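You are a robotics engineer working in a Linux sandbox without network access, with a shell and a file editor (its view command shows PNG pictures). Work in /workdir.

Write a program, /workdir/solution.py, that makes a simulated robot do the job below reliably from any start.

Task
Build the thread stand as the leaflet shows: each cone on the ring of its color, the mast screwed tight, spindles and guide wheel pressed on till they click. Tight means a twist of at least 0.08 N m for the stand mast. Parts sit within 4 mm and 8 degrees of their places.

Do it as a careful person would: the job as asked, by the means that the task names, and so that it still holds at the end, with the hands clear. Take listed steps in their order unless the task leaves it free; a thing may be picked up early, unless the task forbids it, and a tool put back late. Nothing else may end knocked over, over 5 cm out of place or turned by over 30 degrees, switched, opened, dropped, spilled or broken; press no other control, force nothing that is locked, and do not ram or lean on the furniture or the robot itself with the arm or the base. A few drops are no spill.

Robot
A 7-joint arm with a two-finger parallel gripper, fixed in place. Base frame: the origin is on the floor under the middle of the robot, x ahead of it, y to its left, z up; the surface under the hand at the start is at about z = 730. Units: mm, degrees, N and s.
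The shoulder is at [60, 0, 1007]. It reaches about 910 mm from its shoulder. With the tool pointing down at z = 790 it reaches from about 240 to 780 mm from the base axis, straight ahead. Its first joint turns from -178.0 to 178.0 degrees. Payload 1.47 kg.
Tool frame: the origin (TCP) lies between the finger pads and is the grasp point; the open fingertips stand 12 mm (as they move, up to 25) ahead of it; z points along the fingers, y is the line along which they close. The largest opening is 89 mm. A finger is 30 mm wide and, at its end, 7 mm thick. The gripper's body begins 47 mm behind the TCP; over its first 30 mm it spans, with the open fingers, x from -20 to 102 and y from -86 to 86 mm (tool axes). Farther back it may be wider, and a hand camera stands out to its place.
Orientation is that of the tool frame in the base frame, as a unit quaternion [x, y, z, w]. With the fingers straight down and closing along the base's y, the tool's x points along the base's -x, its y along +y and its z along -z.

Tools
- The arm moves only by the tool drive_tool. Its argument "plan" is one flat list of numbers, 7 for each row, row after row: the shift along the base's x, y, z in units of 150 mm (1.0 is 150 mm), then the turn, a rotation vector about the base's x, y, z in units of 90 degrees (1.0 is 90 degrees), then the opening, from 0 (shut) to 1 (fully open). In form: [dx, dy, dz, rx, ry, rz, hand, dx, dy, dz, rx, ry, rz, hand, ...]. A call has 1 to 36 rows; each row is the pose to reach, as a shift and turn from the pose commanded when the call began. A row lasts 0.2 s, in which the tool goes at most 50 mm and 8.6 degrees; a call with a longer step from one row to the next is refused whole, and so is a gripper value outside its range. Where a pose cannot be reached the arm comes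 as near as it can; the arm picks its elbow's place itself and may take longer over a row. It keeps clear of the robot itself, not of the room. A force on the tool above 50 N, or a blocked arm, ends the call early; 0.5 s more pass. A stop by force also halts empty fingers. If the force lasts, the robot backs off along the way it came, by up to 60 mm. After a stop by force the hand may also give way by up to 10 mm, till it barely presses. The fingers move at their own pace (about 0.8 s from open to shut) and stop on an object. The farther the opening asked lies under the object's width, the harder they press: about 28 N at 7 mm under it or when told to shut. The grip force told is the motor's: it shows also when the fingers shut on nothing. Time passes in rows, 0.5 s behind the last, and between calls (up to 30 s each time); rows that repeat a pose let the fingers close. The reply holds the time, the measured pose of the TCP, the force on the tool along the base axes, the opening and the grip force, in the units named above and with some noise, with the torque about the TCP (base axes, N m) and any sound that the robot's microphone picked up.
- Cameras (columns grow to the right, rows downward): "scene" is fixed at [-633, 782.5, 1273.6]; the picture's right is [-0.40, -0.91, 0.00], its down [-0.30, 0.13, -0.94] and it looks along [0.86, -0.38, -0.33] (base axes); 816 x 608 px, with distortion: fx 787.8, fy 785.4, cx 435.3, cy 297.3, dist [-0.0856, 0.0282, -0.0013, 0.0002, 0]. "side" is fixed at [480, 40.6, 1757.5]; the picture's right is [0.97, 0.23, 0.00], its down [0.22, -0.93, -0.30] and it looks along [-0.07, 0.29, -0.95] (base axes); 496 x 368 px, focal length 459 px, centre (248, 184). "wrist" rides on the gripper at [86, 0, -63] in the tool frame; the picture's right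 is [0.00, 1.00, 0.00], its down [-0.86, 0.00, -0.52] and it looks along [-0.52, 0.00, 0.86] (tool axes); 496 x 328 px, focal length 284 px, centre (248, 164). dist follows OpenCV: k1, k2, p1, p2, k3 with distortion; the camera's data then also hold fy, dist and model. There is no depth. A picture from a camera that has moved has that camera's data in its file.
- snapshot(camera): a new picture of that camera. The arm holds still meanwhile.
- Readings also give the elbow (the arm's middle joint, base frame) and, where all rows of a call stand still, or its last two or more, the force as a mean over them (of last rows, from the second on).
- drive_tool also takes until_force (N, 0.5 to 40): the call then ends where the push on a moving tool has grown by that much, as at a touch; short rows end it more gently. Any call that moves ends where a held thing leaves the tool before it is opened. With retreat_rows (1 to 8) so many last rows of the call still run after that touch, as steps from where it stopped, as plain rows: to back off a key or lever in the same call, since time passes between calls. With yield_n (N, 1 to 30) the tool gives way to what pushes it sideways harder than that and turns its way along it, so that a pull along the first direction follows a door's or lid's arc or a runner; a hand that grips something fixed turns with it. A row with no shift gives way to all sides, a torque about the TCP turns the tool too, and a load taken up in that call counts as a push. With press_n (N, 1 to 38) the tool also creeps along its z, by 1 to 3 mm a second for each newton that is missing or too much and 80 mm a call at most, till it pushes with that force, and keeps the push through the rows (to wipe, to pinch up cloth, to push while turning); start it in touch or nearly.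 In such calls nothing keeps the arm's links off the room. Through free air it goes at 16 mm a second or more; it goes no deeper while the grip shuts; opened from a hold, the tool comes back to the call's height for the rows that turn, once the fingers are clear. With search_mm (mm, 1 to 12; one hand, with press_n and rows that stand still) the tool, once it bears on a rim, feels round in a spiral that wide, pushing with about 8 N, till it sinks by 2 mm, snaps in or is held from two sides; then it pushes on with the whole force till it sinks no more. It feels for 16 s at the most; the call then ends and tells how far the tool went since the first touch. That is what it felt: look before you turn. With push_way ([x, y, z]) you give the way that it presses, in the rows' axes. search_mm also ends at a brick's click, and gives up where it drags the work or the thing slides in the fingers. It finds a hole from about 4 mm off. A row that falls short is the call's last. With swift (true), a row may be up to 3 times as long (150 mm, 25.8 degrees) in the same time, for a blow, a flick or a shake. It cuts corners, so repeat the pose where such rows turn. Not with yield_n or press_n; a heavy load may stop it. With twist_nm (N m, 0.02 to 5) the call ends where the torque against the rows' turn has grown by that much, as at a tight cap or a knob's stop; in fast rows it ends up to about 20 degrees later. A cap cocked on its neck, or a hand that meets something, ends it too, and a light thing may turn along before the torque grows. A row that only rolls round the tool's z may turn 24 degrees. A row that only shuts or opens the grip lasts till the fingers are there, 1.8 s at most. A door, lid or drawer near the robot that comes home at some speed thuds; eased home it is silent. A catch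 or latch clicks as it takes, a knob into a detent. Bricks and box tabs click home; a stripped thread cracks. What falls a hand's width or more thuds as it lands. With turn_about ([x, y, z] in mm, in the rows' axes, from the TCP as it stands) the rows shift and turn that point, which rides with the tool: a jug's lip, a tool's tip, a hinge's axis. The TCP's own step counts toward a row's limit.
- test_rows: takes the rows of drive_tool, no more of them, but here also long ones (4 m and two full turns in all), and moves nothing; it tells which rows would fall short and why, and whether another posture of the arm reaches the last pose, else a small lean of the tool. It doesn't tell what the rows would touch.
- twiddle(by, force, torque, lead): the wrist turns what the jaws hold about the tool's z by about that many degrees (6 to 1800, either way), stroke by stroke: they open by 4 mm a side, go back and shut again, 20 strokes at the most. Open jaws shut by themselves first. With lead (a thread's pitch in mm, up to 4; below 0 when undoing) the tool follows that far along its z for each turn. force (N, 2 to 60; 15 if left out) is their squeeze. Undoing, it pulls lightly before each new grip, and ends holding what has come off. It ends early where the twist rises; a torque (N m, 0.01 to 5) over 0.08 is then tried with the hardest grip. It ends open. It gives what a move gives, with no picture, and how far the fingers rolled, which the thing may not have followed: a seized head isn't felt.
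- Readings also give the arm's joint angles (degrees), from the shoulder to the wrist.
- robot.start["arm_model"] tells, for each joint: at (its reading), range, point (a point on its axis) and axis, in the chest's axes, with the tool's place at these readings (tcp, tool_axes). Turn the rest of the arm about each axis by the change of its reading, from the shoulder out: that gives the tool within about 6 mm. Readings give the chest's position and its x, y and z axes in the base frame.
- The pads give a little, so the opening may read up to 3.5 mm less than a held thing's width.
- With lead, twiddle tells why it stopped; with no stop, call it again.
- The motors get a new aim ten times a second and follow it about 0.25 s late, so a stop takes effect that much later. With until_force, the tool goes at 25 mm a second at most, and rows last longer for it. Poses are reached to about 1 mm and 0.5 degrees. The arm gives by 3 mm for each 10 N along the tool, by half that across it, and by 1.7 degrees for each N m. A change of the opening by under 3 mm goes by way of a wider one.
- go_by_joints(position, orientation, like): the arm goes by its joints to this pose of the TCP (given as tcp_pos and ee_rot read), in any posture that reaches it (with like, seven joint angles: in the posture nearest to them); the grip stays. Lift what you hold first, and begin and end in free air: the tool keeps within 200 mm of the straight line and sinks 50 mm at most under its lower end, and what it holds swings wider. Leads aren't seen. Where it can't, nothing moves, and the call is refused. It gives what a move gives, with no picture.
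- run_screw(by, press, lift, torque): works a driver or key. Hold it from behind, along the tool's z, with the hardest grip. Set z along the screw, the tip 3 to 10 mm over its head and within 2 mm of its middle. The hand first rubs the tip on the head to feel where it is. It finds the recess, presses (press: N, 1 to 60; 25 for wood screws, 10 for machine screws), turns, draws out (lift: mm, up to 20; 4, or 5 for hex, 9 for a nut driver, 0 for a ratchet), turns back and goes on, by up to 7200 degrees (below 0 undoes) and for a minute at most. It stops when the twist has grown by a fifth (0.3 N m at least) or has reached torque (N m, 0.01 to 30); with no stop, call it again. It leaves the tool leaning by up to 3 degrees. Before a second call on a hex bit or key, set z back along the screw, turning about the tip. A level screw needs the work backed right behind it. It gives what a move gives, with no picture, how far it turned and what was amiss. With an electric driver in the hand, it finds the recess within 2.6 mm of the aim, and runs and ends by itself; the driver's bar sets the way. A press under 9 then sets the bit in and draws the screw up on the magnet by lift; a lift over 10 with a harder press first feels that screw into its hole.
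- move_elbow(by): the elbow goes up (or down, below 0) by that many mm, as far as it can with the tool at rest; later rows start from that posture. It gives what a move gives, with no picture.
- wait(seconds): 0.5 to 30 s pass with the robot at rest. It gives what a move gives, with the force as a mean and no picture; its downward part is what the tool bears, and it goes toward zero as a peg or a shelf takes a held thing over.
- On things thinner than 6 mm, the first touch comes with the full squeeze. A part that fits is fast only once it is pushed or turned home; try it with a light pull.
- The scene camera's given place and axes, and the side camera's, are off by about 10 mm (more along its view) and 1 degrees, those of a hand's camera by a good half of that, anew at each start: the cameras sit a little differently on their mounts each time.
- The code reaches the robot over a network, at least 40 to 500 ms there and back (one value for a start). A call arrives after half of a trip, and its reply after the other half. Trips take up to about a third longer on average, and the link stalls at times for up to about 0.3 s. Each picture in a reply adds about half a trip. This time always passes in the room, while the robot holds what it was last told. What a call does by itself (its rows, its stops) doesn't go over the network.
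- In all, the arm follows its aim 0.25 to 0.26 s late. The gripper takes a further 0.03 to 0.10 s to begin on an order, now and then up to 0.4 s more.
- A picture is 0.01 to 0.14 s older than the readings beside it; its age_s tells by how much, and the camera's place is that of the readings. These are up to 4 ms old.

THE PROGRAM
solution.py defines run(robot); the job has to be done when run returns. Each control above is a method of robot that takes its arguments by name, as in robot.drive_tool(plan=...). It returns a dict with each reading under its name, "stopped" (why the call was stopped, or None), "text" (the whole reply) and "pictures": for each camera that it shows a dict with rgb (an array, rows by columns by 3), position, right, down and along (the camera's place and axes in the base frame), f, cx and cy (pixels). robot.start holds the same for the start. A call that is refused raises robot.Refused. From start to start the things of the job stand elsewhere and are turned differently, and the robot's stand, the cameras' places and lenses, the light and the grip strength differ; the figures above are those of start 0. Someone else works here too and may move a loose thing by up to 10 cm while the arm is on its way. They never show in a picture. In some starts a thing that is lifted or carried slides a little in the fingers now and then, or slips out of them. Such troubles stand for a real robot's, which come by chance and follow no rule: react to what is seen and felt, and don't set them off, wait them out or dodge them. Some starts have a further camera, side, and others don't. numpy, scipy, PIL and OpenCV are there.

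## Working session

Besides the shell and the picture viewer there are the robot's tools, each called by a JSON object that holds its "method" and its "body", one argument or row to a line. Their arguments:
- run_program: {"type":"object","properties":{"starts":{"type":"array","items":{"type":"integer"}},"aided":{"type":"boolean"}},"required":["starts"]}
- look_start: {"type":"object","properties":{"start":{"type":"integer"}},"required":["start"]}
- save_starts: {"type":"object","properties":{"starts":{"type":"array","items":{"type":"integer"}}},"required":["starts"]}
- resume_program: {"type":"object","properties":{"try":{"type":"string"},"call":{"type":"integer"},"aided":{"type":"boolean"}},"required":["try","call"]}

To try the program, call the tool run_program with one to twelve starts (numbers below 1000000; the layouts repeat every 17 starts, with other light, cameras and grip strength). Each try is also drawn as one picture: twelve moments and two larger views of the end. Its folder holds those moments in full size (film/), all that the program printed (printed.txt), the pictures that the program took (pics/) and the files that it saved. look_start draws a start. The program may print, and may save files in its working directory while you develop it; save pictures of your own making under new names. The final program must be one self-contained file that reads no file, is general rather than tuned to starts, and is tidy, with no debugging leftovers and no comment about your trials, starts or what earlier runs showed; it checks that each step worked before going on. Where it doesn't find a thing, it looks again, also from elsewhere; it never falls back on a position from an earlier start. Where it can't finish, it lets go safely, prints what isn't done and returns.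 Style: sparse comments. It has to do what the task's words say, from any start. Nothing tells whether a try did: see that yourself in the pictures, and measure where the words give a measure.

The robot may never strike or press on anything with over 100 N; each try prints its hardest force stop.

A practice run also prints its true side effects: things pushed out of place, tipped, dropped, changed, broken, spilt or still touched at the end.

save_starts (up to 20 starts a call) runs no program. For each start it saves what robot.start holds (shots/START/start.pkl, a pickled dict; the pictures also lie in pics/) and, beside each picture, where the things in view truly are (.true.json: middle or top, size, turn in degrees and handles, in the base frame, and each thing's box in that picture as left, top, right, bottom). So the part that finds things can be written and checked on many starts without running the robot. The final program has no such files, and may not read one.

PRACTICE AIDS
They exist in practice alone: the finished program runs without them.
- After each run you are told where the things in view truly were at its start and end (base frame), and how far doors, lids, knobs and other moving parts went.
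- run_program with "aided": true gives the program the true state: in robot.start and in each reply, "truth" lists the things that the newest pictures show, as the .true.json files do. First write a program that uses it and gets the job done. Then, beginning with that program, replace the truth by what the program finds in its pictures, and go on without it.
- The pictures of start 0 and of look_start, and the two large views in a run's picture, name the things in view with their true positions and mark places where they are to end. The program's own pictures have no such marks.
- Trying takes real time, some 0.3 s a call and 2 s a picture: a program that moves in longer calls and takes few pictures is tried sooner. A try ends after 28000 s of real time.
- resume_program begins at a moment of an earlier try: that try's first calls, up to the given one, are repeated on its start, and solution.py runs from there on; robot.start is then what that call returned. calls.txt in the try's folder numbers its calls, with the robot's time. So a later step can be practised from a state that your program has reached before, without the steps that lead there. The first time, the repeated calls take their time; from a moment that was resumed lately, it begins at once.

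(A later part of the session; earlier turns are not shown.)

```bash
cd /workdir; cat src/e_plans.py
```

```text
DOWN = np.diag([-1.0, 1, -1])
POLE_PLACE, POLE_RADIUS, FOREARM_RADIUS = (-105.0, 204.0), 40.0, 60.0
# In the board's frame: the table's backboard along y, and the wall along x.
BACKBOARD, WALL = 405.0, 560.0
Hold = collections.namedtuple("Hold", "cost pose width")
Grasp = collections.namedtuple("Grasp", "cost tool width opening")


def from_pole(points):
    return np.hypot(points[..., 0] - POLE_PLACE[0], points[..., 1] - POLE_PLACE[1]) - POLE_RADIUS


def forearm(joint_points):
    wrist, elbow = joint_points[:, 4:5], joint_points[:, 3:4]
    return wrist + np.array([[0], [0.2], [0.4]]) * (elbow - wrist)


class Room:
    """The room beside each point, for whatever comes to it straight from above."""

    CELL, SPAN = 2.0, np.array([700, 500])
    LEVELS = np.r_[-11:39:2, 39:320:5]

    def __init__(self, bench, things, ceiling=-99):
        self.bench = bench
        x, y = np.meshgrid(*(np.arange(-span, span + 1, self.CELL) for span in self.SPAN))
        cells = bench.board.at(np.dstack([x, y, np.zeros_like(x)]))
        along, behind, _ = np.moveaxis((cells - bench.leaflet.p) @ frame(Z, bench.leaflet.R[:, 0]), -1, 0)
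        slope = np.radians(LEAFLET_SLOPE)
        card = np.minimum(behind * np.tan(slope), LEAFLET_LENGTH * np.sin(slope))
        heights = np.maximum(np.where((abs(along) < LEAFLET_HALF + 4) & (behind > -4), card, -99), ceiling)
        heights[y > BACKBOARD], heights[x > WALL] = 300, np.inf
        for points in [bench.base.at(STUD)] + [thing.points for thing in things]:
            points = bench.board.local(points)
            np.maximum.at(heights, self._cells(points), points[:, 2] + BALL)
        self.sides = np.empty((len(self.LEVELS), *heights.shape), np.uint8)
        for sides, level in zip(self.sides, self.LEVELS):
            cells_apart = cv2.distanceTransform((heights < level).astype(np.uint8), cv2.DIST_L2, 5)
            sides[:] = np.minimum(cells_apart, 127) * self.CELL + 0.5

    def _cells(self, points):
        index = np.round((np.clip(points[..., :2], -self.SPAN, self.SPAN) + self.SPAN) / self.CELL).astype(int)
        return index[..., 1], index[..., 0]

    def clearance(self, points, radii, under=2.0, pole=True):
        """The least room beside each row of balls, with so much kept free under them."""
        local = self.bench.board.local(points)
        layers = np.maximum(np.searchsorted(self.LEVELS, local[..., 2] - radii - under, "right") - 1, 0)
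        sides = self.sides[(layers, *self._cells(local))] - BALL
        if pole:
            sides = np.minimum(sides, from_pole(points))
        over_floor = points[..., 2] - radii - self.bench.floor(points, under)
        return np.where(over_floor.min(axis=-1) > 0.6 * under, (sides - radii).min(axis=-1), -BALL)

    def crowding(self, tools, gap, under=2.0):
        """What the lack of room costs for the hand at each pose; infinite where it doesn't fit."""
        balls = hand_balls(round(gap))
        clear = self.clearance(tools.at(balls[:, :3]), balls[:, 3], under)
        return np.where(clear > 1.5, np.maximum(14 / np.maximum(clear, 1.5) - 1, 0), np.inf)

    def arm_clearance(self, joint_points):
        """The room beside the forearm; the robot itself steers it past its own pole."""
        return self.clearance(forearm(joint_points), FOREARM_RADIUS, under=10, pole=False)


@functools.lru_cache(maxsize=None)
def holds(shape, fine):
    """The ways a part can lie between the fingers, as its pose in the tool's frame, the best first."""
    found, heights = [], np.linspace(0, shape.height, 200)
    depths, asides = ((14, 8, 5, 3, 1.5), (0, 6, -6, 11, -11)) if fine else ((14, 8, 3), (0, 10, -10))
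    for lean, (rank, grip), depth, aside in itertools.product(
            range(-150, 151, 5 if fine else 15), enumerate(shape.grips), depths, asides):
        R = turn(Y * lean) @ DOWN
        axis = np.outer(heights - grip, R[:, 2]) + [aside, 0, -depth]
        width = 2 * shape.radius_at(heights[(abs(axis[:, 0]) < 15) & (axis[:, 2] < 0) & (axis[:, 2] > -40)]).max()
        pose = Pose([aside, 0, fingertip(width) - depth] - R[:, 2] * grip, R)
        cost = abs(lean) / 15 + 1.5 * (lean != 0) + 0.5 * rank + 3 / depth + abs(aside) / 7
        found.append(Hold(cost + (0 if pitch_shows(shape, pose) else 5), pose, width))
    return sorted(found, key=lambda hold: hold.cost)


def spins(pose, step):
    return pose @ Pose(R=turn(np.outer(np.arange(0, 360, step), Z)))


def opening_for(width, spare=18):
    return min(width + spare, FULL_OPENING)


def cheapest(costs, choices):
    index = int(np.argmin(costs))
    return float(costs[index]), choices[index]


class Planner:
    """Chooses where the hand goes to look, grip, seat and set down, and its way there."""

    def __init__(self, arm, bench):
        self.arm, self.bench = arm, bench
        self.ceiling, self.barred, self._rooms = MAST.height + 10, [], {}

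    def bar(self, tool, reach):
        """Rules out poses over and under this one, to within so many mm and degrees."""
        self.barred.append((tool, reach))

    def room(self, *without):
        things = self.bench.others(*without)
        key = np.concatenate([[self.ceiling], self.bench.leaflet.p] + [thing.pose.p for thing in things]).tobytes()
        if key not in self._rooms:
            self._rooms = {**dict(list(self._rooms.items())[-1:]), key: Room(self.bench, things, self.ceiling)}
        return self._rooms[key]

    def may_fit(self, tools, gap):
        """A quick test that rules out poses in which the hand is in the floor or far out of reach."""
        corners = tools.at(hand_corners(round(gap)))
        return (corners[..., 2] > self.bench.floor(corners)).all(axis=1) & self.arm.chain.may_reach(tools)

    def strain(self, tools, room, costs, lift=0.0):
        """Adds what the arm's posture costs; infinite where a pose, or one so much above it, is out of reach."""
        costs = np.array(costs, float)
        for tool, reach in self.barred if len(costs) else ():
            apart = np.c_[(tools.p - tool.p)[:, :2], turn_between(tool.R, tools.R)]
            costs[np.linalg.norm(apart, axis=1) < reach] = np.inf
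        if len(open_ones := np.flatnonzero(np.isfinite(costs))):
            tools = tools[open_ones]
            joints, points, reached = self.arm.chain.solve(tools)
            beside_pole = from_pole(forearm(points)).min(axis=1) - FOREARM_RADIUS
            reached &= (room.arm_clearance(points) > 10) & (beside_pole > 0)
            if lift and reached.any():
                _, points, reached_above = self.arm.chain.solve(tools.shifted(Z * lift))
                reached &= reached_above & (room.arm_clearance(points) > 10)
            awkward = ramp(abs(joints[:, 6]), 120, 165) + 2 * ramp(abs(joints[:, 5]), 25, 0) + ramp(joints[:, 3], 55, 38)
            awkward += 3 * ramp(beside_pole, 50, 0)
            travel = np.abs(joints - self.arm.joints).max(axis=1) / 150
            costs[open_ones] += np.where(reached, angle(tools.axis, -Z) / 40 + awkward + travel, np.inf)
        return costs

    def viewpoint(self, point, distance, mount, carried, yaw=None):
        """A pose from which the hand camera shows the point from about that distance."""
        outward = unit((point - self.arm.chain.shoulder) * [1, 1, 0])
        tools, costs = [], []
        for tilt, spin, extra in itertools.product(range(0, 51, 10), range(-150, 151, 30), (0, 50, 100, 170)):
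            R = turn(np.cross(outward, Z) * tilt) @ turn(Z * (bearing(outward) + 180 + spin)) @ DOWN
            ray = R @ mount.R @ unit(np.array([0, -0.2, 1]))
            tools.append(Pose(point - ray * (distance + extra) - R @ mount.p, R))
            costs.append(angle(ray, -Z) / 20 + extra / 25 + (0 if yaw is None else abs(spin - yaw) / 15))
        tools, room, balls = Pose.batch(tools), self.room(*carried), self.moving_balls(carried)
        clear = room.clearance(tools.at(balls[:, :3]), balls[:, 3], under=20)
        return cheapest(self.strain(tools, room, np.where(clear > 20, costs, np.inf)), tools)

    def grasp(self, thing, purposes, without=(), fine=False):
        """The best grasp for the first purpose that can be served; a purpose gives a cost for a hold."""
        around, whole = self.room(thing, *without), self.room(*without)
        turns, under = spins(Pose(thing.pose.p, frame(thing.pose.axis, Z)), 15), 1.0 if fine else 2.0

        @functools.lru_cache(maxsize=None)
        def best_with(hold):
            tools = turns @ hold.pose.inverse()
            tools = tools[self.may_fit(tools, hold.width)]
            costs = around.crowding(tools, hold.width, under)
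            tools, costs = tools[np.isfinite(costs)], costs[np.isfinite(costs)]
            if not len(tools):
                return None
            openings = [opening_for(hold.width, spare) for spare in (18, 10)]
            open_costs = np.array([around.crowding(tools, gap, under) + 0.3 * whole.crowding(tools, gap, under) + extra
                                   for gap, extra in zip(openings, (0, 0.6))])
            costs = self.strain(tools, around, (costs + open_costs.min(axis=0)) / 2, lift=40)
            index = costs.argmin()
            return Grasp(hold.cost + costs[index], tools[index], hold.width, openings[open_costs[:, index].argmin()])

        for purpose in purposes:
            least, best, failures = np.inf, None, collections.Counter()
            for hold in holds(thing.shape, fine):
                lean = round(hold.pose.axis[0], 3), round(hold.pose.axis[2], 3)
                if hold.cost + 2 < least and failures[lean] < 6 and (grasp := best_with(hold)) and grasp.cost < least:
                    cost = grasp.cost + purpose(hold)
                    failures[lean] += np.isinf(cost)
                    if cost < least:
                        least, best = cost, grasp._replace(cost=cost)
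            if best:
                return best
        return None

    def hover(self, grasp):
        """A pose short of the grasp from which the camera shows the part well."""
        tools = Pose.batch([grasp.tool.shifted(Z * up - grasp.tool.axis * back)
                            for back, up in ((75, 0), (65, 25), (50, 55), (25, 85), (0, 110))])
        room = self.room()
        return cheapest(self.strain(tools, room, room.crowding(tools, grasp.opening, 12) + range(len(tools))), tools)

    def seating(self, thing, held, width, seat):
        """The cost of seating a part so held, its turn about its post, and how far over its home it is let go."""
        room, period = self.room(thing), thing.shape.period
        tools = spins(self.bench.base @ seat.home, period) @ held.inverse()
        costs = self.strain(tools, room, np.zeros(len(tools)), lift=seat.entry + 45)
        best = np.inf, 0, 0
        for drop in range(0, seat.drop + 1, 3):
            usable = np.flatnonzero(costs + drop / 40 < best[0])
            if len(usable):
                lifted = tools[usable].shifted(Z * drop)
                crowding = room.crowding(lifted, width) + room.crowding(lifted, opening_for(width, 14))
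                cost, index = cheapest(costs[usable] + crowding / 2 + drop / 40, usable)
                best = min(best, (cost, index * period, drop))
        return best

    def free_spots(self, thing):
        """Roomy places on the board, within easy reach and away from where the thing was."""
        room, reach = self.room(thing), BOARD_HALF - max(thing.shape.radius + 12, 40)
        local = grid(BOARD_HALF[0], 15)
        spots = self.bench.board.at(local[(np.abs(local[:, :2]) < reach).all(axis=1)])
        spots = spots[self.bench.floor(spots, thing.shape.size / 2 + 8) < self.bench.board.p[2] + 1]
        free = room.clearance(spots[:, None] + Z * 5, 0.0)
        merit = np.minimum(free, 90) - np.maximum(abs(np.linalg.norm(spots[:, :2], axis=1) - 550) - 80, 0) / 2
        chosen = []
        for index in np.argsort(-merit):
            if len(chosen) < 6 and free[index] > thing.shape.radius + 10 and all(
                    norm(spots[index] - spot) > 50 for spot in chosen):
                chosen.append(spots[index])
        return chosen

    def setting_down(self, thing, held, width, upright, highest=6):
        """The cost of setting a held part down on the board, upright or lying with its top toward the robot."""
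        shape, room = thing.shape, self.room(thing)
        leans = [lean for lean in shape.leans if 80 < lean < 100]
        if shape is SPINDLE if upright else not leans:
            return np.inf, None
        poses, costs = [], []
        for (rank, spot), yaw in itertools.product(enumerate(self.free_spots(thing)), range(0, 360, 15)):
            for lean in [0] if upright else [leans[0], -leans[0]]:
                poses.append(resting(shape, leaning(lean, yaw), spot, spot[2]))
                costs.append(rank / 4 + (0 if upright else angle(poses[-1].axis, -spot * [1, 1, 0]) / 25))
        if not poses:
            return np.inf, None
        poses, costs = Pose.batch(poses), np.array(costs)
        costs[room.clearance(poses.shifted(Z * 2).at(shape.balls[::3, :3]), BALL) < 8] = np.inf
        for drop in range(0, highest + 1, 3):
            tools = poses.shifted(Z * drop) @ held.inverse()
            usable = np.isfinite(costs) & self.may_fit(tools, width)
            if usable.any():
                crowding = room.crowding(tools[usable], width) + room.crowding(tools[usable], opening_for(width))
                cost, tool = cheapest(self.strain(tools[usable], room, costs[usable] + crowding / 2, 40), tools[usable])
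                if np.isfinite(cost):
                    return cost + drop, tool
        return np.inf, None

    def rakings(self, thing):
        """Ways to draw a thing to more room with the shut fingertips: by its hole, from behind, or by its top."""
        shape, points, ways = thing.shape, thing.points, heading(np.arange(0, 360, 15))
        paths = points + Z * 2.5 + (np.arange(8, 41, 8)[:, None, None] * ways)[:, :, None]
        free = self.room(thing).clearance(paths, BALL, under=0)
        merits = np.minimum(free, 3).sum(axis=0) + np.minimum(free[-1], 60) / 4
        merits += 10 * self.bench.on_base(thing) * ways @ unit(thing.middle - self.bench.base.p)
        ways = ways[np.argsort(-merits)[:6]]
        hole = thing.pose.at(Z * shape.height * (thing.pose.tilt < 90))
        top = points[points[:, 2] > points[:, 2].max() - 1].mean(axis=0) + Z * BALL
        tries = [(hole, way, True, 45) for way in ways if shape.height < 50 and abs(thing.pose.axis[2]) > 0.7]
        tries += [(points[np.argmax(points @ (0.3 * Z - way))] - way * back - Z * 4, way, False, 0)
                  for way in ways for back in (12, 20)]
        tries += [(spot, way, True, 0) for way in ways for spot in (top, *(top + circle(0, shape.radius * 0.6, 4)[0]))]
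        return filter(None, (self._raking(thing, *each) for each in tries))

    def _raking(self, thing, spot, way, pressing, roll):
        room = self.room(thing)
        R = np.array([leaning(tilt, bearing(way) + yaw) @ turn(Z * spin) @ DOWN for tilt, yaw, spin
                      in itertools.product(range(30 * bool(roll), 61, 15), range(0, 360, 15), range(roll, 360, 90))])
        lowest = R @ (np.sign(-R[:, 2].round(3)) * [15, 7, 0] + Z * fingertip(0))[..., None]
        tools = Pose(spot - lowest[..., 0], R)
        costs = self.strain(tools, room, (room if pressing else self.room()).crowding(tools, 0), lift=40)
        tools, costs = tools[np.isfinite(costs)], costs[np.isfinite(costs)]
        for shift in np.outer((45, 28) if len(costs) else (), way):
            along = costs + sum(room.crowding(tools.shifted(shift * share), 0) for share in (0.3, 0.6, 1))
            cost, tool = cheapest(self.strain(tools.shifted(shift), room, along), tools)
            if np.isfinite(cost):
                return tool, shift, pressing
        return None

    def moving_balls(self, carried):
        balls = [hand_balls(round(max(self.arm.gap, self.arm.opening)))]
        balls += [np.c_[thing.held.at(thing.shape.balls[::2, :3]), thing.shape.balls[::2, 3]] for thing in carried]
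        return np.vstack(balls)

    def route(self, goal, carried):
        """Poses that rise, swing by the joints and come straight down on the goal, and the room that they leave."""
        chain, room, balls = self.arm.chain, self.room(*carried), self.moving_balls(carried)
        rises, legs = np.arange(0, 301, 20), []
        for end in (self.arm.aim, goal):
            joints, points, reached = chain.solve(Pose.batch([end.shifted(Z * rise) for rise in rises]))
            reached &= room.arm_clearance(points) > 5
            count = len(rises) if reached[1:].all() else reached[1:].argmin() + 1
            legs.append((joints[:count], (end.at(balls[:, :3])[:, 2] - balls[:, 3]).min() + rises[:count]))
        legs[0][0][:, 6] = self.arm.joints[6] + wrap(legs[0][0][:, 6] - self.arm.joints[6])
        lowest = max(lows[0] for _, lows in legs)
        if norm((goal.p - self.arm.aim.p)[:2]) > 90:
            lowest = max(lowest, self.bench.board.p[2] + CONES["blue"].height + 20)
        best = -np.inf, None
        for arch, level in itertools.product((0, 7, 16), lowest + np.arange(0, 241, 24)):
            up, down = (min(np.searchsorted(lows, level - 0.1), len(lows) - 1) for _, lows in legs)
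            tools, points = self._swing(legs[0][0][up], legs[1][0][down], arch)
            clear = min(room.clearance(tools.at(balls[:, :3]), balls[:, 3], under=12).min(),
                        room.arm_clearance(points).min())
            if clear > best[0]:
                start, end = self.arm.aim.shifted(Z * rises[up]), goal.shifted(Z * rises[down])
                rows = (straight(self.arm.aim, start) + [start]) * bool(up) + list(tools)[3:-1:3]
                best = clear, rows + [end] + ([end] + straight(end, goal)) * bool(down) + [goal]
            if clear > 18:
                break
        return best

    def _swing(self, first, last, arch):
        """Poses a third of a row apart between two postures, with the arm raised by the arch midway."""
        def postures(shares):
            raised = arch * np.sin(np.pi * shares) ** 0.7
            return first + np.outer(shares, last - first) + np.outer(raised, [0, -1, 0, 0, 0, 1, 0])

        shares = np.linspace(0, 0.9999, 60)
        tools = self.arm.chain.forward(postures(shares))[0]
        turns = Rotation.from_matrix(tools.R[1:] @ tools.R[:-1].transpose(0, 2, 1)).magnitude()
        steps = np.maximum(np.linalg.norm(np.diff(tools.p, axis=0), axis=1) / 43, np.degrees(turns) / 7.5)
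        rows = np.r_[0, np.cumsum(steps + 1e-6)]
        shares = np.interp(np.linspace(0, rows[-1], 3 * int(rows[-1]) + 4), rows, shares)
        return self.arm.chain.forward(postures(shares))[::2]
```

```bash
cd /workdir; sed -n 1,290p src/f_job.py
```

```text
SEARCH_ORDER = (*CONES.values(), HOLDER, PAD, MAST, SPINDLE, WHEEL, RETAINER)
SURVEY = ((-90, -130), (-290, -130), (-290, 60), (-290, 230), (-90, 150), (100, 150), (310, 130), (310, -130), (100, -130))
# Where to try when a part bears on its post's end: across the fingers, and along their line.
NUDGES = ((0, 0), (0, 0), (1.5, 0), (-1.5, 0), (0, 1.5), (0, -1.5), (3, 0), (-3, 0), (1.8, 1.8), (-1.8, -1.8),
          (1.8, -1.8), (-1.8, 1.8), (4.5, 0), (-4.5, 0), (6, 0), (-6, 0), (7.5, 0), (-7.5, 0))
# Each push's force, and how far the part must have sunk for the next push to follow.
CLICK_PUSHES, SLIDE_PUSHES = ((8, 2), (12, 7), (16, 7), (22, 7)), ((5, 1), (8, 1.5), (9, 1.5), (10, 3), (10, 5), (10, 7))
SHOWN, TIGHT = 0.3, 0.15


class Setback(Exception):
    """A step went wrong and has to be begun afresh."""


class Slip(Setback):
    """The part has left the fingers."""


class Unfinished(Exception):
    """The job can't go on."""


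def between_fingers(shape, held):
    """The held pose with the part's axis midway between the fingers, where they put it."""
    axis = held.axis * [1, 0, 1]
    return Pose(held.p * [1, 0, 1], frame(axis, held.R[:, 0] if shape is WHEEL else np.cross(Y, axis)))


def bore_shows(pose, view):
    """Whether the dark gap between a cone and its spindle shows where a retainer would hide it."""
    ring = pose.p + 6.8 * heading(bearing(view.camera.p - pose.p) + np.arange(-70, 71, 10))
    return sample(view.paint("dark"), view.project(ring)[None]).mean() > 0.65


class Worker:
    """Moves the hand about the bench, and keeps what is known of the bench up to date."""

    def __init__(self, robot):
        self.robot, self.arm = robot, Arm(robot)
        hand = Pose(self.arm.tool.p, self.arm.chain.tool.R)
        self.mount = self.stated_mount = hand.inverse() @ camera_pose(robot.start["pictures"]["wrist"])
        self.bench = self.planner = None
        self.white, self.carried = 1.0, []
        self.watching = self.base_moved = False
        self.leeway = 1.3

    def travel(self, goal):
        """Takes the hand to the goal. A goal that the arm can't get to is barred from further plans."""
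        arm, reason = self.arm, "the arm can't get there"
        for attempt in range(2):
            if attempt or (abs(arm.joints[2]) > 45 and norm((goal.p - arm.aim.p)[:2]) > 120):
                self.rise_to(self.bench.board.p[2] + MAST.height + 70)
                arm.unwind()
            clear, poses = self.planner.route(goal, self.carried)
            if clear > 3 and arm.can_follow(poses):
                start, arrived = arm.aim, arm.follow(poses)
                self.check_grip()
                if arrived:
                    return
                if arm.stopped:
                    arm.retrace([start] + poses)
                    reason = "the arm met something on its way"
                    break
        self.planner.bar(goal, 28)
        raise Setback(reason)

    def rise(self, by, step=30.0):
        self.arm.move(self.arm.aim.shifted(Z * by), step)
        self.check_grip()

    def rise_to(self, height):
        balls = self.planner.moving_balls(self.carried)
        lowest = (self.arm.aim.at(balls[:, :3])[:, 2] - balls[:, 3]).min()
        if lowest < height:
            self.rise(height - lowest)

    def check_grip(self):
        for thing in self.carried:
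            thing.pose = self.arm.tool @ thing.held
            if self.arm.gap < 0.6 * thing.width:
                self.carried, thing.lost, thing.views = [], True, []
                self.arm.set_opening(opening_for(thing.width))
                raise Slip(f"the {thing.shape.name} slipped out of the fingers")

    def picture(self):
        picture = self.robot.snapshot(camera="wrist")["pictures"]["wrist"]
        hand = Pose(self.arm.tool.p, camera_pose(picture).R @ self.stated_mount.R.T)
        view = View(picture, hand @ self.mount, self.white, hand, self.arm.gap)
        if self.watching:
            self.watch(view)
        return view

    def look(self, point, distance, yaw=None):
        if not self.carried:
            self.arm.opening = 0
        cost, pose = self.planner.viewpoint(point, distance, self.mount, self.carried, yaw)
        if not np.isfinite(cost):
            raise Setback("the camera can't get to see there")
        self.travel(pose)
        return self.picture()

    def watch(self, view):
        """Notes where a picture shows that the base or a loose thing is no longer where it was."""
        bench = self.bench
        for thing in bench.loose():
            others = bench.others(thing)
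            if (thing not in self.carried and not thing.stayed and not thing.perched
                    and in_sight(thing.shape, thing.pose, view, others, 400) > 0.75):
                thing.lost = scan(thing.shape, thing.pose, grid(3, 1.5), [view], others).max() < 0.2
        if in_sight(BASE, bench.base, view, bench.others(), 330) > 0.3:
            base = fit(BASE, bench.base, [view], bench.others(), slack=(1, 1, 0.01, 0.01, 0.01, 0.7))
            in_place = same_pose(base, bench.base, self.leeway, self.leeway)
            self.base_moved |= not in_place or match(BASE, base, [view], bench.others()) < SHOWN / self.leeway

    def set_bench(self, base, ceiling):
        self.bench = Bench(base)
        self.planner = Planner(self.arm, self.bench)
        self.planner.ceiling = ceiling

    def find_base(self):
        """Looks where the first pictures suggest, then all round, till the rings show."""
        height, ahead = TABLE_HEIGHT + BOARD_HEIGHT + BASE_HEIGHT, np.array([400, 100])
        guesses = [find_rings(View(picture, camera_pose(picture)), height, ahead, 600)
                   for picture in self.robot.start["pictures"].values()]
        guesses = [pose for score, pose in sorted(guesses, key=lambda pair: -pair[0]) if score > 0.15]
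        guesses += [Pose(heading(way) * 550 + Z * height, turn(Z * way)) for way in (0, 35, 70, -35, -70)]
        for guess in guesses:
            self.set_bench(guess, ceiling=265)
            with contextlib.suppress(Setback):
                view = self.look(guess.p, 420)
                score, base = find_rings(view, height, guess.p, 330)
                if score > 0.55:
                    white = np.median(sample(view.rgb, view.project(base.at(circle(0, 70, 3, 60)[0]))[None])[0], axis=0)
                    self.white = white / white.mean()
                    return self.set_bench(base, ceiling=MAST.height + 10)
        raise Unfinished("the base wasn't found")

    def calibrate(self, views):
        """Finds the hand camera's true mount, and with it the base, from views of the rings."""
        self.mount, base, miss = calibrate(views, self.mount, self.bench.base, self.bench.others())
        if miss > 0.6:
            raise Setback("the views of the base don't agree")
        self.bench.move_base(base)

    def get_bearings(self):
        bench = self.bench
        rings = [self.look(bench.base.p, 310, yaw) for yaw in (0, 120, -120)]
        found = [find_rings(view, bench.base.p[2], bench.base.p, 150)[1] for view in rings]
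        bench.base = Pose(np.mean([base.p for base in found], axis=0), found[0].R)
        self.calibrate(rings)
        self.set_bench(bench.base, self.planner.ceiling)
        views = rings + self.survey()
        self.calibrate(views)
        self.bench.locate_fixtures(views)
        if not self.identify(SEARCH_ORDER, views):
            views += self.survey(90)
            self.identify(SEARCH_ORDER, views, fallen=True)
        self.planner.ceiling = -99
        self.calibrate(views + [self.look(self.bench.base.p, 170, yaw) for yaw in (-90, 90)])
        self.watching = True

    def survey(self, yaw=None):
        views = []
        for place in SURVEY:
            with contextlib.suppress(Setback):
                views.append(self.look(self.bench.board.at([*place, 0]), 360, yaw))
        return views

    def identify(self, shapes, views, centre=None, fallen=False):
        """Adds the missing things of those shapes that the views show; True if none is missing then."""
        bench = self.bench
        centre, reach = (bench.board.p, 520) if centre is None else (centre, 200)
        for shape in filter(bench.missing, shapes):
            found = bench.search(shape, views, centre, reach, fallen)[:bench.missing(shape)]
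            bench.things += [thing for thing in found if thing.score > shape.sure]
            bench.locate_rack()
        return not any(map(bench.missing, shapes))

    def seek(self, shape, near):
        """Looks at a place from three sides for a missing part, however it may lie."""
        place, views = np.r_[near[:2], self.bench.board.p[2]], []
        for way, yaw in ((0, 60), (120, 0), (240, -60)) if self.bench.missing(shape) else ():
            with contextlib.suppress(Setback):
                views.append(self.look(place + heading(way) * 60, 330, yaw))
        if views and not self.identify([shape], views, place):
            self.identify([shape], views, place, fallen=True)

    def relocate_base(self):
        bench = self.bench
        views = [self.look(bench.base.p, 290, yaw) for yaw in (60, -60)]
        guesses = [bench.base] + [find_rings(view, bench.base.p[2], bench.base.p, 180)[1] for view in views]
        found = []
        for guess in guesses:
            for spans in ((12, 6), (4, 2, 2)):
                bench.move_base(guess)
                guess = fit(BASE, guess, views, bench.others(), slack=(9, 9, 0.01, 0.01, 0.01, 9), spans=spans)
            found.append((match(BASE, guess, views, bench.others()), guess))
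        score, base = max(found, key=lambda pair: pair[0])
        stayed = same_pose(base, guesses[0], 0.6, 0.6)
        self.leeway *= 1.4 if stayed else 1
        bench.move_base(base if score > SHOWN and not stayed else guesses[0])
        self.base_moved = score <= SHOWN
        if self.base_moved:
            raise Setback("the base doesn't show where it was")

    def catch_up(self, needed):
        """Looks for whatever has moved: near where it was, and then all over the table."""
        bench = self.bench
        if self.base_moved:
            self.relocate_base()
        for thing in [thing for thing in bench.things if thing.lost]:
            bench.things.remove(thing)
            self.seek(thing.shape, thing.middle)
            for other in bench.loose(thing.shape):
                other.stayed |= norm(other.middle - thing.middle) < 5
        for yaw in (None, 90, -90):
            views = self.survey(yaw) if any(map(bench.missing, SEARCH_ORDER)) else []
            for shape in filter(bench.missing, SEARCH_ORDER):
                for thing in bench.search(shape, views, bench.board.p, 520, fallen=True)[:bench.missing(shape) + 1]:
                    self.seek(shape, thing.middle)
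            if bench.loose(needed):
                return
        raise Unfinished(f"the {needed.name} wasn't found")

    def inspect(self, thing):
        """Fits a thing afresh to a picture from close by."""
        bench, shape, view = self.bench, thing.shape, self.picture()
        alone, joint = (bench.examine(shape, thing.middle, views, bench.others(thing), [thing.pose])
                        for views in ([view], [view] + thing.views))
        thing.lost = match(shape, joint.pose, [view], bench.others(thing)) < max(SHOWN, alone.score - 0.15)
        if thing.lost:
            raise Setback(f"the {shape.name} isn't where it was")
        thing.pose = alone.pose if max(alone.pose.tilt, joint.pose.tilt) < 1 else joint.pose
        thing.views = joint.views

    def measure(self, thing):
        """Finds how the part lies in the fingers now; it is likelier to have slid down than up or aside."""
        view, shape = self.picture(), thing.shape
        hand, grip = view.hand, Z * (fingertip(view.gap) - 7)
        shifts = np.vstack([grid(13.5, 1.5)[:, [0, 2, 1]] + Y * side for side in (-1.2, 0, 1.2)]) @ hand.R.T
        doubts = np.linalg.norm(shifts[:, :2], axis=1) / 60 + abs(shifts[:, 2]) / np.where(shifts[:, 2] > 0, 60, 200)
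        trials, pitch_free = [], pitch_shows(shape, thing.held)
        for pitch in np.arange(-40, 41, 2 if shape.size > 60 else 5) if pitch_free else [0]:
            pose = hand @ thing.held.turned(Y * pitch, grip)
            scores = scan(shape, pose, shifts, [view]) - doubts
            best = scores.argmax()
            trials.append((scores[best] - abs(pitch) / 500, pose.shifted(shifts[best]), 0.04 + doubts[best] / 2))
        guesses = [(hand @ thing.held, 0), max(trials, key=lambda trial: trial[0])[1:]]
        if shape in (HOLDER, RETAINER):
            guesses.append((reversed_end_for_end(shape, hand @ thing.held), 0.1))
        slack = (0.5, 1.5, 0.6, 0.4, 4 if pitch_free else 0.01, 15)
        poses = [fit(shape, pose, [view], slack=slack, axes=hand.R, about=hand.at(grip)) for pose, _ in guesses]
        scores = [match(shape, pose, [view]) - doubt for pose, (_, doubt) in zip(poses, guesses)]
        if max(scores) > 0.2:
            held = hand.inverse() @ poses[np.argmax(scores)]
            thing.held = Pose(held.p, between_fingers(shape, held).R)


class Builder(Worker):
    """Fetches the parts and seats them."""

    def __init__(self, robot):
        super().__init__(robot)
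        self.done = self.raked = 0

    def build(self):
        self.find_base()
        self.persist(self.get_bearings, 3)
        for seat in SEATS:
            self.planner.barred, self.raked = [], 0
            self.persist(functools.partial(self.install, seat), 18)
            self.done += 1

    def persist(self, step, attempts):
        """Repeats a step till it doesn't give False."""
        reason = "the part kept coming to rest short of its place"
        for _ in range(attempts):
            try:
                if step() is not False:
                    return
            except (Setback, self.robot.Refused) as trouble:
                reason = str(trouble)
                print(f"Trying again: {reason}.")
                with contextlib.suppress(Setback, self.robot.Refused):
                    if self.arm.aim.p[2] < self.bench.base.p[2] + 300:
                        self.rise(60, step=15)
        raise Unfinished(reason)
```

```bash
cd /workdir; sed -n 290,600p src/f_job.py; cat tmp/tail.py
```

```text
    def install(self, seat):
        """One go at a part: True if it is home then. The go may also just stand it up or clear its way."""
        thing = self.carried[0] if self.carried else self.fetch(seat)
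        try:
            if thing.shape is not seat.shape or not self.deliver(thing, seat):
                self.set_down(thing)
        except Slip as slip:
            print(f"Trying again: {slip}.")
            self.rise(70)
        near = norm((thing.pose.p - self.bench.base.at(seat.home.p))[:2]) < 30
        return bool(thing.shape is seat.shape and near and self.confirm(thing, seat))

    def grasp_for(self, thing, seat, without=(), fine=False):
        """A grasp to seat the thing from, else one to stand it up from, else one to lay it down better."""
        planner = self.planner
        purposes = [lambda hold: planner.setting_down(thing, hold.pose, hold.width, True)[0],
                    lambda hold: planner.setting_down(thing, hold.pose, hold.width, False)[0]]
        if thing.shape is seat.shape:
            purposes.insert(0, lambda hold: planner.seating(thing, hold.pose, hold.width, seat)[0])
        return planner.grasp(thing, purposes, without, fine)

    def choose(self, seat):
        """The part to fetch and its grasp. What has fallen on the base comes first, and so does what is in the way."""
        bench = self.bench
        fallen = [thing for thing in bench.loose() if bench.on_base(thing) and not thing.perched]
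        things = sorted(fallen or bench.loose(seat.shape),
                        key=lambda thing: (not thing.perched, thing.pose.tilt // 10, -self.elbow_room(thing)))
        for fine in (False, True):
            for thing in things:
                if grasp := self.grasp_for(thing, seat, fine=fine):
                    return thing, grasp
            for thing in things:
                near = [other for other in bench.loose() if other.shape not in (SPINDLE, seat.shape)
                        and other.distance(thing.middle) < 200]
                if near and self.grasp_for(thing, seat, near, fine):
                    for other in sorted(near, key=lambda other: other.distance(thing.middle)):
                        if grasp := self.grasp_for(other, seat, fine=fine):
                            return other, grasp
        if not things[0].perched:
            if rakings := list(itertools.islice(self.planner.rakings(things[0]), 3 * self.raked + 1)):
                self.rake(*rakings[3 * self.raked % len(rakings)])
        for thing in things:
            thing.lost = not thing.perched
        raise Setback(f"the fingers can't get round the {things[0].shape.name}")

    def rake(self, tool, shift, pressing):
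        """Draws a thing along with the shut fingertips."""
        arm = self.arm
        arm.opening, self.raked = 0, self.raked + 1
        self.travel(tool.shifted(Z * 40))
        arm.lower(tool.shifted(Z * 2 * pressing))
        if pressing:
            arm.press(5, rows=8)
            arm.follow(straight(arm.aim, arm.aim.shifted(shift), 1.5), press_n=5, push_way=[0, 0, -1])
            arm.resume()
        else:
            arm.move(arm.aim.shifted(shift), step=4, until_force=7)
        self.rise(40, step=10)

    def elbow_room(self, thing):
        return min(other.distance(thing.middle) for other in self.bench.others(thing))

    def fetch(self, seat):
        self.catch_up(seat.shape)
        thing, grasp = self.choose(seat)
        if not thing.perched:
            self.arm.opening = grasp.opening
            cost, hover = self.planner.hover(grasp)
            if np.isfinite(cost):
                self.travel(hover)
            else:
                self.look(thing.middle, 200)
            self.inspect(thing)
            if self.base_moved or any(other.lost for other in self.bench.things):
                raise Setback("something nearby has moved")
            if not (grasp := self.grasp_for(thing, seat) or self.grasp_for(thing, seat, fine=True)):
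                raise Setback(f"the {thing.shape.name} can't be gripped as it lies")
        self.pick(thing, grasp)
        return thing

    def pick(self, thing, grasp):
        arm = self.arm
        arm.opening = grasp.opening
        tips = grasp.tool.at(hand_balls(round(grasp.opening))[:, :3])[:, 2].min()
        self.travel(grasp.tool.shifted(Z * max(25, thing.points[:, 2].max() - tips + 14)))
        reached = arm.lower(grasp.tool) or arm.tool.p[2] < grasp.tool.p[2] + 2
        if reached:
            arm.align(grasp.tool, Z * fingertip(grasp.width), 1.0, 0.8)
            arm.set_opening(0)
        if not reached or abs(arm.gap - grasp.width) > 3.5:
            arm.set_opening(grasp.opening)
            self.planner.bar(grasp.tool, 9)
            thing.lost = True
            raise Setback(f"the fingers didn't get hold of the {thing.shape.name}")
        thing.held = between_fingers(thing.shape, arm.tool.inverse() @ thing.pose)
        thing.width, thing.views, thing.perched, thing.stayed = arm.gap, [], False, False
        self.carried = [thing]
        self.rise(30, step=8)

    def release(self, rise):
        (thing,), self.carried = self.carried, []
        thing.pose = self.arm.tool @ thing.held
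        self.arm.set_opening(opening_for(thing.width, 14))
        self.rise(rise)

    def set_down(self, thing):
        for highest, upright in itertools.product((9, 30), (True, False)):
            cost, tool = self.planner.setting_down(thing, thing.held, thing.width, upright, highest)
            if np.isfinite(cost):
                break
        else:
            raise Unfinished(f"there is no place to set the {thing.shape.name} down")
        place, held = tool @ thing.held, thing.held
        self.travel(tool.shifted(Z * 35))
        self.measure(thing)
        if not same_pose(held, thing.held, 5, 8):
            raise Setback(f"the {thing.shape.name} has shifted in the fingers")
        if thing.shape.size > 40:
            tool = place @ thing.held.inverse()
        self.arm.move(tool.shifted(Z * 20))
        self.arm.lower(tool.shifted(Z * 2))
        self.arm.press(2, rows=6)
        self.check_grip()
        self.release(70)

    def deliver(self, thing, seat):
        """Carries the part to its seat and leaves it there; False if it can't be seated from this hold."""
        for _ in range(4):
            cost, spin, drop = self.planner.seating(thing, thing.held, thing.width, seat)
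            if not np.isfinite(cost):
                return False
            home, held = seat.home @ Pose(R=turn(Z * spin)), thing.held
            self.travel(self.tool_over(thing, home, seat.entry + 22))
            self.measure(thing)
            if self.base_moved:
                self.relocate_base()
            elif same_pose(held, thing.held, 5, 5):
                break
        self.enter(thing, seat, home)
        if thing.shape is MAST:
            self.screw(thing, home)
        elif not thing.fastened:
            self.arm.lower(self.arm.aim.shifted(Z * (max(drop, 2) - self.height_over(thing, home))))
            if thing.shape in CONES.values():
                self.arm.align(self.tool_over(thing, home, max(drop, 2)), thing.held.p, 0.8)
            if drop == 0:
                self.arm.press(5, rows=5)
        self.check_grip()
        self.release(max(50, seat.entry + 15 - drop))
        return True

    def tool_over(self, thing, home, height):
        return (self.bench.base @ home).shifted(Z * height) @ thing.held.inverse()

    def height_over(self, thing, home):
        return (self.arm.tool @ thing.held).p[2] - self.bench.base.at(home.p)[2]

    def enter(self, thing, seat, home):
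        """Gets the part onto its post or into its hole, trying round about if it bears on the rim."""
        arm = self.arm
        for across, along in NUDGES:
            line = arm.aim.R[:, 1]
            goal = self.tool_over(thing, home, seat.entry + 4).shifted(line * along + unit(np.cross(line, Z)) * across)
            if arm.move(goal, step=6, until_force=4):
                arm.align(goal, thing.held.p, seat.tolerance)
            entered = self.push(thing, seat, home)
            self.check_grip()
            if entered:
                return
            sunk = seat.entry - self.height_over(thing, home)
            if sunk < -1.5:
                thing.held = thing.held.shifted(thing.held.axis * sunk)
            self.rise(max(sunk, 0) + 22, step=5)
            self.measure(thing)
            if self.base_moved:
                break
        raise Setback(f"the {thing.shape.name} didn't go onto its place")

    def push(self, thing, seat, home):
        """Presses on as long as the part seems to be going in; True once it slides freely, or has clicked."""
        clicks = thing.shape in (SPINDLE, WHEEL)
        for step, (force, least) in enumerate(CLICK_PUSHES if clicks else SLIDE_PUSHES):
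            self.check_grip()
            thing.fastened |= self.arm.press(force, rows=5 if step else 10, give_way=step > 0) and clicks
            sunk = seat.entry - self.height_over(thing, home)
            if thing.fastened and step if clicks else sunk > min(10, seat.entry - 8):
                return True
            if sunk < least:
                break
        return thing.fastened

    def screw(self, thing, home):
        """Screws the mast tight if it lies along the tool's axis; else it is left standing, to be gripped anew."""
        arm = self.arm
        if angle(thing.held.axis, -Z) > 2.5 or abs(thing.held.at(Z * MAST.grips[0])[0]) > 2:
            return
        start = self.height_over(thing, home)
        for _ in range(4):
            arm.twiddle(1440, TIGHT)
            if arm.stopped:
                break
        thing.fastened = "torque" in (arm.stopped or "") and start - self.height_over(thing, home) > 3
        if not thing.fastened:
            arm.twiddle(-1800, 2 * TIGHT)

    def confirm(self, thing, seat):
        """Looks whether the part is home. If it is on its post short of that, it is perched, else lost."""
        bench, shape, views = self.bench, thing.shape, []
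        yaws, lifts = (0 if thing.lost else None, 60, -60), np.outer(np.arange(-2, seat.entry + 4, 0.5), Z)
        thing.perched, thing.lost = True, False
        for yaw in yaws:
            thing.pose = home = bench.base @ seat.home
            views.append(self.picture() if yaw is None else self.look(home.at(shape.middle), 220, yaw))
            if self.base_moved:
                self.relocate_base()
                views, home = views[-1:], bench.base @ seat.home
            scores = scan(shape, home, lifts, views, bench.others(thing)) - lifts[:, 2].clip(0, 8) / 200
            pose = home.shifted(lifts[scores.argmax()])
            if len(views) > 1:
                pose = fit(shape, pose, views, bench.others(thing), slack=(2, 2, 4, 1, 1, 15), spans=(3, 2))
            thing.pose, thing.lost = pose, match(shape, pose, views, bench.others(thing)) < SHOWN
            thing.lost |= shape is RETAINER and bore_shows(pose, views[-1])
            if not thing.lost and pose.p[2] < home.p[2] + 3 and (thing.fastened or shape not in (SPINDLE, MAST, WHEEL)):
                thing.home, thing.perched = seat.home, False
                return True
        if thing.fastened and shape is MAST:
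            raise Unfinished("the mast is tight, but doesn't show at its height")
        thing.fastened = False
        return False

    def withdraw(self):
        """Sets down what is still held, and takes the hand clear of everything."""
        if self.bench is None:
            return
        with contextlib.suppress(Setback, Unfinished, self.robot.Refused):
            for thing in self.carried:
                self.set_down(thing)
        with contextlib.suppress(Setback, self.robot.Refused):
            if self.carried:
                self.arm.lower(self.arm.aim.shifted(Z * (TABLE_HEIGHT - self.carried[0].points[:, 2].min())))
                self.release(60)
            self.rise_to(self.bench.base.p[2] + 280)


def run(robot):
    builder = Builder(robot)
    try:
        builder.build()
    except Unfinished as reason:
        left = ", ".join(seat.shape.name for seat in SEATS[builder.done:])
        print(f"Not finished: {reason}. Still to be fitted: {left}.")
    builder.withdraw()


# ---- development tail
import pickle as _pk, traceback as _tb, time as _time
_log = open('trace.txt', 'w')
_clock = [0.0, 0, 0]
def _say(*a):
    _log.write('%6.1f #%d ' % (_clock[0], _clock[1]) + ' '.join(str(x) for x in a) + '\n'); _log.flush()
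def _f(p):
    return '[%.1f %.1f %.1f] tilt %.1f@%d' % (*p.p, p.tilt, bearing(p.axis))
def _h(p):
    return '[%.1f %.1f %.1f] lean %.1f' % (*p.p, np.degrees(np.arctan2(p.axis[0], -p.axis[2])))
_B, _dropped, _rng, _chosen = [], set(), None, None
def _drops(start):
    global _rng, _chosen
    if _chosen is None:
        _rng = np.random.default_rng(int(start['pictures']['wrist']['rgb'].sum()))
        _chosen = {i for i in _DROP[1] if _rng.random() < _DROP[0]}
    return _chosen
class _Proxy:
    def __init__(s, r): s.r, s.start, s.Refused = r, r.start, r.Refused
    def __getattr__(s, name):
        def call(**k):
            who = '<'.join([f.name for f in _tb.extract_stack() if f.name not in ('call', 'inner', '<listcomp>', '<genexpr>')][::-1][:4])
            if name == 'drive_tool' and who.startswith('follow<travel<deliver') and _B and _B[0].carried and _B[0].done not in _dropped:
                _dropped.add(_B[0].done)
                if _B[0].done in _drops(s.start):
                    rows = np.reshape(k['plan'], (-1, 7)); cut = int(_rng.integers(1, len(rows) + 1)); rows = rows[:cut].copy()
                    hand = rows[0, 6]; rows[max(cut - 2, 0):, 6] = min(1, (_B[0].carried[0].width + 30) / 89)
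                    rows = np.vstack([rows, rows[-1:], rows[-1:]])[:36]
                    s.r.drive_tool(plan=rows.ravel().tolist()); _clock[1] += 1
                    out = dict(s.r.drive_tool(plan=[0] * 6 + [hand] + [0] * 6 + [hand])); out['stopped'] = 'the held thing left the tool'
                    _clock[1] += 1
                    _say('DROPPED', _B[0].carried[0].shape.name, 'row', cut, 'of', len(k['plan']) // 7, out['tcp_pos'], out['finger_gap'])
                    return out
            try: out = getattr(s.r, name)(**k)
            except s.Refused as e:
                _say('  REFUSED', name, e); raise
            _clock[1] += 1; _clock[0] = out.get('clock', _clock[0]) or _clock[0]
            if name == 'snapshot': _clock[2] += 1; _say('  pic', _clock[2], who)
            elif name == 'test_rows':
                if 'would fall short' in out: _say('  TEST', out.get('text', '')[:400])
            else:
                heard = [l for l in out['text'].split('\n') if 'heard' in l or 'reach' in l]
                _say('  ', name[:5], len(k.get('plan', [])) // 7, {a: b for a, b in k.items() if a not in ('plan', 'push_way', 'position', 'orientation', 'like')} or '', who, out['tcp_pos'], 'F', out['contact_force'], 'gap', out['finger_gap'], 'J3 %d J7 %d' % (out['joint angles'][2], out['joint angles'][6]), out['stopped'] or '', heard or '')
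            return out
        return call
def _hook(cls, name, after, before=None):
    old = getattr(cls, name)
    def inner(s, *a, **k):
        t = _time.process_time()
        if before: before(s, *a, **k)
        try: out = old(s, *a, **k)
        except (Setback, Unfinished) as e:
            _say('!!', name, type(e).__name__, e); raise
        after(s, out, *a, **k)
        return out
    setattr(cls, name, inner)
def _things(s):
    _say('base', _f(s.bench.base), 'yaw %.1f' % bearing(s.bench.base.R[:, 0]), 'board', _f(s.bench.board), 'yaw %.1f' % bearing(s.bench.board.R[:, 0]), 'leaflet', _f(s.bench.leaflet))
    for t in s.bench.things: _say('   thing', t.shape.name, _f(t.pose), 'mid', t.middle.round(1), 'score %.2f' % t.score)
def _state(s, seat):
    _B[:] = [s]
    b = s.bench
    _say('==== install', s.done, seat.shape.name)
_hook(Worker, 'get_bearings', lambda s, o: _things(s))
_hook(Worker, 'calibrate', lambda s, o, v: _say('calibrated', (s.stated_mount.inverse() @ s.mount).p.round(1), turn_between(s.stated_mount.R, s.mount.R).round(2), 'base', _f(s.bench.base), 'yaw %.1f' % bearing(s.bench.base.R[:, 0])))
_hook(Worker, 'inspect', lambda s, o, t: _say('inspected', t.shape.name, _f(t.pose), 'mid', t.middle.round(1)))
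_hook(Worker, 'measure', lambda s, o, t: _say('measured', _h(t.held)), lambda s, t: _say('held    ', _h(t.held)))
_hook(Worker, 'relocate_base', lambda s, o: _say('RELOCATED base', _f(s.bench.base), 'yaw %.1f' % bearing(s.bench.base.R[:, 0])))
_hook(Worker, 'catch_up', lambda s, o, n: None, lambda s, n: [_say('LOST', t.shape.name, _f(t.pose)) for t in s.bench.things if t.lost])
_hook(Worker, 'identify', lambda s, o, sh, *a, **k: _say('identify', [x.name for x in sh], k, o, [(t.shape.name, _f(t.pose), round(t.score, 2)) for t in s.bench.things[-1:]]))
_hook(Builder, 'install', lambda s, o, seat: _say('installed', o), _state)
_hook(Builder, 'pick', lambda s, o, t, g: _say('picked', t.shape.name, 'cost %.1f width %.1f gap %.1f tool tilt %d' % (g.cost, g.width, t.width, angle(g.tool.axis, -Z)), _h(t.held)))
_hook(Builder, 'set_down', lambda s, o, t: _say('SET DOWN', t.shape.name, _f(t.pose)))
_hook(Builder, 'confirm', lambda s, o, t, seat: _say('confirm', o, 'lift %.1f' % (t.pose.p[2] - s.bench.base.at(seat.home.p)[2]), 'lost', t.lost))
_hook(Planner, 'seating', lambda s, o, *a: None)
_ev = {'list': []}
def _pp(p): return None if p is None else (p.p, p.R)
def _event(kind):
    def before(s, thing=None, *a, **k):
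        b = s.bench
        _ev.update(stated=_pp(s.stated_mount), mount=_pp(s.mount), white=s.white)
        _ev['list'].append(dict(kind=kind, call=_clock[1], pic=_clock[2], base=_pp(b.base), board=_pp(b.board), rack=_pp(b.rack), leaflet=_pp(b.leaflet), done=s.done,
            joints=s.arm.joints, aim=_pp(s.arm.aim), index=b.things.index(thing) if thing in b.things else None,
            things=[dict(name=t.shape.name, pose=_pp(t.pose), held=_pp(t.held), home=_pp(t.home), lost=t.lost, perched=t.perched, fastened=t.fastened, width=t.width, views=[v.n for v in t.views]) for t in b.things]))
        _pk.dump(_ev, open('events.pkl', 'wb'))
    return before
for _c, _n in ((Worker, 'inspect'), (Worker, 'measure'), (Worker, 'catch_up'), (Builder, 'confirm'), (Builder, 'choose'), (Builder, 'pick'), (Builder, 'set_down'), (Builder, 'withdraw')):
    _hook(_c, _n, lambda *a, **k: None, _event(_n))
_old_init = View.__init__
def _init(s, *a, **k):
    _old_init(s, *a, **k); s.n = _clock[2]
View.__init__ = _init
_run = run
def run(robot):
    t = _time.process_time()
    try: _run(_Proxy(robot))
    except Exception:
        _say(_tb.format_exc()); print('EXCEPTION', _tb.format_exc()[-600:])
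    _say('cpu', _time.process_time() - t)
```

```bash
cd /workdir; grep -n "REFUSED" runs/020_start46/trace.txt | head -3; n=$(grep -n "REFUSED" runs/020_start46/trace.txt | head -1 | cut -d: -f1); sed -n "$((n-25)),$((n+22))p" runs/020_start46/trace.txt | cut -c1-230
```

```text
311: 451.7 #274   REFUSED go_by_joints it found no way there; nothing moved
314: 453.7 #275   REFUSED go_by_joints it found no way there; nothing moved
316: 453.7 #275   REFUSED go_by_joints it found no way there; nothing moved
 407.6 #255    drive 2  set_opening<pick<fetch<install [394.8, 666.2, 759.2] F [0.2, -0.9, -0.6] gap 28.2 J3 30 J7 -148  
 409.4 #256    drive 5  follow<move<rise<pick [394.7, 665.9, 788.0] F [0.2, 0.4, 0.1] gap 28.2 J3 31 J7 -148  
 409.4 #256 picked cone holder cost 12.3 width 27.3 gap 28.2 tool tilt 9 [26.1 0.0 10.1] lean -105.0
 416.6 #258    drive 31  follow<travel<set_down<install [193.9, 439.2, 805.0] F [0.9, 0.4, 0.6] gap 28.2 J3 18 J7 16  
 416.6 #258 held     [26.1 0.0 10.1] lean -105.0
 416.6 #259   pic 50 picture<measure<set_down<install
 416.6 #259 measured [25.9 -0.1 9.4] lean -106.1
 418.3 #260    drive 2  follow<move<set_down<install [192.5, 437.0, 790.6] F [-0.5, 0.4, -0.4] gap 28.2 J3 18 J7 16  
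 420.0 #261    drive 4 {'until_force': 5} follow<lower<set_down<install [192.3, 437.7, 771.3] F [0.2, 0.0, 0.4] gap 28.2 J3 17 J7 17  
 421.9 #262    drive 6 {'press_n': 2} press<set_down<install<persist [192.4, 437.8, 770.0] F [-1.5, -0.6, 3.4] gap 28.2 J3 17 J7 17  
 423.3 #263    drive 2  set_opening<release<set_down<install [192.2, 437.8, 769.1] F [-1.2, -0.6, 0.3] gap 42.5 J3 17 J7 17  
 424.9 #264    drive 4  follow<move<rise<release [192.4, 438.2, 837.7] F [0.2, 0.7, 0.2] gap 42.5 J3 19 J7 15  
 424.9 #264 SET DOWN cone holder [204.3 458.6 756.3] tilt 96.2@-120
 424.9 #264 installed False
 424.9 #264 ==== install 8 cone holder
 433.4 #266    drive 14  follow<travel<fetch<install [198.5, 418.3, 881.0] F [0.5, 0.0, -0.7] gap 45.6 J3 32 J7 -76  
 433.4 #267   pic 51 picture<inspect<fetch<install
 433.4 #267 inspected cone holder [204.1 458.8 755.7] tilt 95.0@-119 mid [194.2 441.6 754. ]
 442.1 #269    drive 6  follow<travel<pick<fetch [198.3, 436.3, 820.1] F [0.0, -0.3, -0.6] gap 45.6 J3 51 J7 4  
 444.7 #270    drive 5 {'until_force': 5} follow<lower<pick<fetch [198.4, 437.9, 778.1] F [0.1, 0.1, 0.1] gap 45.6 J3 42 J7 -4  
 445.6 #271    drive 1  follow<align<pick<fetch [197.8, 436.5, 777.6] F [0.5, -1.5, -0.1] gap 45.6 J3 42 J7 -4  
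 447.1 #272    drive 2  set_opening<pick<fetch<install [198.2, 436.8, 778.3] F [0.0, 0.4, 0.6] gap 28.1 J3 42 J7 -4  
 448.7 #273    drive 5  follow<move<rise<pick [197.4, 435.0, 807.2] F [-0.3, -0.7, -0.9] gap 28.1 J3 48 J7 1  
 448.7 #273 picked cone holder cost 13.8 width 27.4 gap 28.1 tool tilt 37 [4.8 0.0 31.7] lean -60.0
 451.7 #274    drive 9  follow<move<rise<rise_to [197.5, 434.7, 1040.5] F [-0.6, 0.2, -0.5] gap 28.1 J3 133 J7 44  
 451.7 #274   REFUSED go_by_joints it found no way there; nothing moved
 453.7 #275    drive 6  follow<move<rise<persist [196.8, 437.1, 1097.1] F [-0.2, 0.1, 0.4] gap 28.1 J3 137 J7 43  
 453.7 #275 ==== install 8 cone holder
 453.7 #275   REFUSED go_by_joints it found no way there; nothing moved
 453.7 #275 ==== install 8 cone holder
 453.7 #275   REFUSED go_by_joints it found no way there; nothing moved
 453.7 #275 ==== install 8 cone holder
 453.7 #275   REFUSED go_by_joints it found no way there; nothing moved
 453.7 #275 ==== install 8 cone holder
 453.7 #275   REFUSED go_by_joints it found no way there; nothing moved
 453.7 #275 ==== install 8 cone holder
 453.7 #275   REFUSED go_by_joints it found no way there; nothing moved
 453.7 #275 ==== install 8 cone holder
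 453.7 #275   REFUSED go_by_joints it found no way there; nothing moved
 453.7 #275 ==== install 8 cone holder
 453.7 #275   REFUSED go_by_joints it found no way there; nothing moved
 453.7 #275 ==== install 8 cone holder
 453.7 #275   REFUSED go_by_joints it found no way there; nothing moved
 453.7 #275 ==== install 8 cone holder
 453.7 #275   REFUSED go_by_joints it found no way there; nothing moved
 453.7 #275 ==== install 8 cone holder
 453.7 #275   REFUSED go_by_joints it found no way there; nothing moved
 453.7 #275 ==== install 8 cone holder
```

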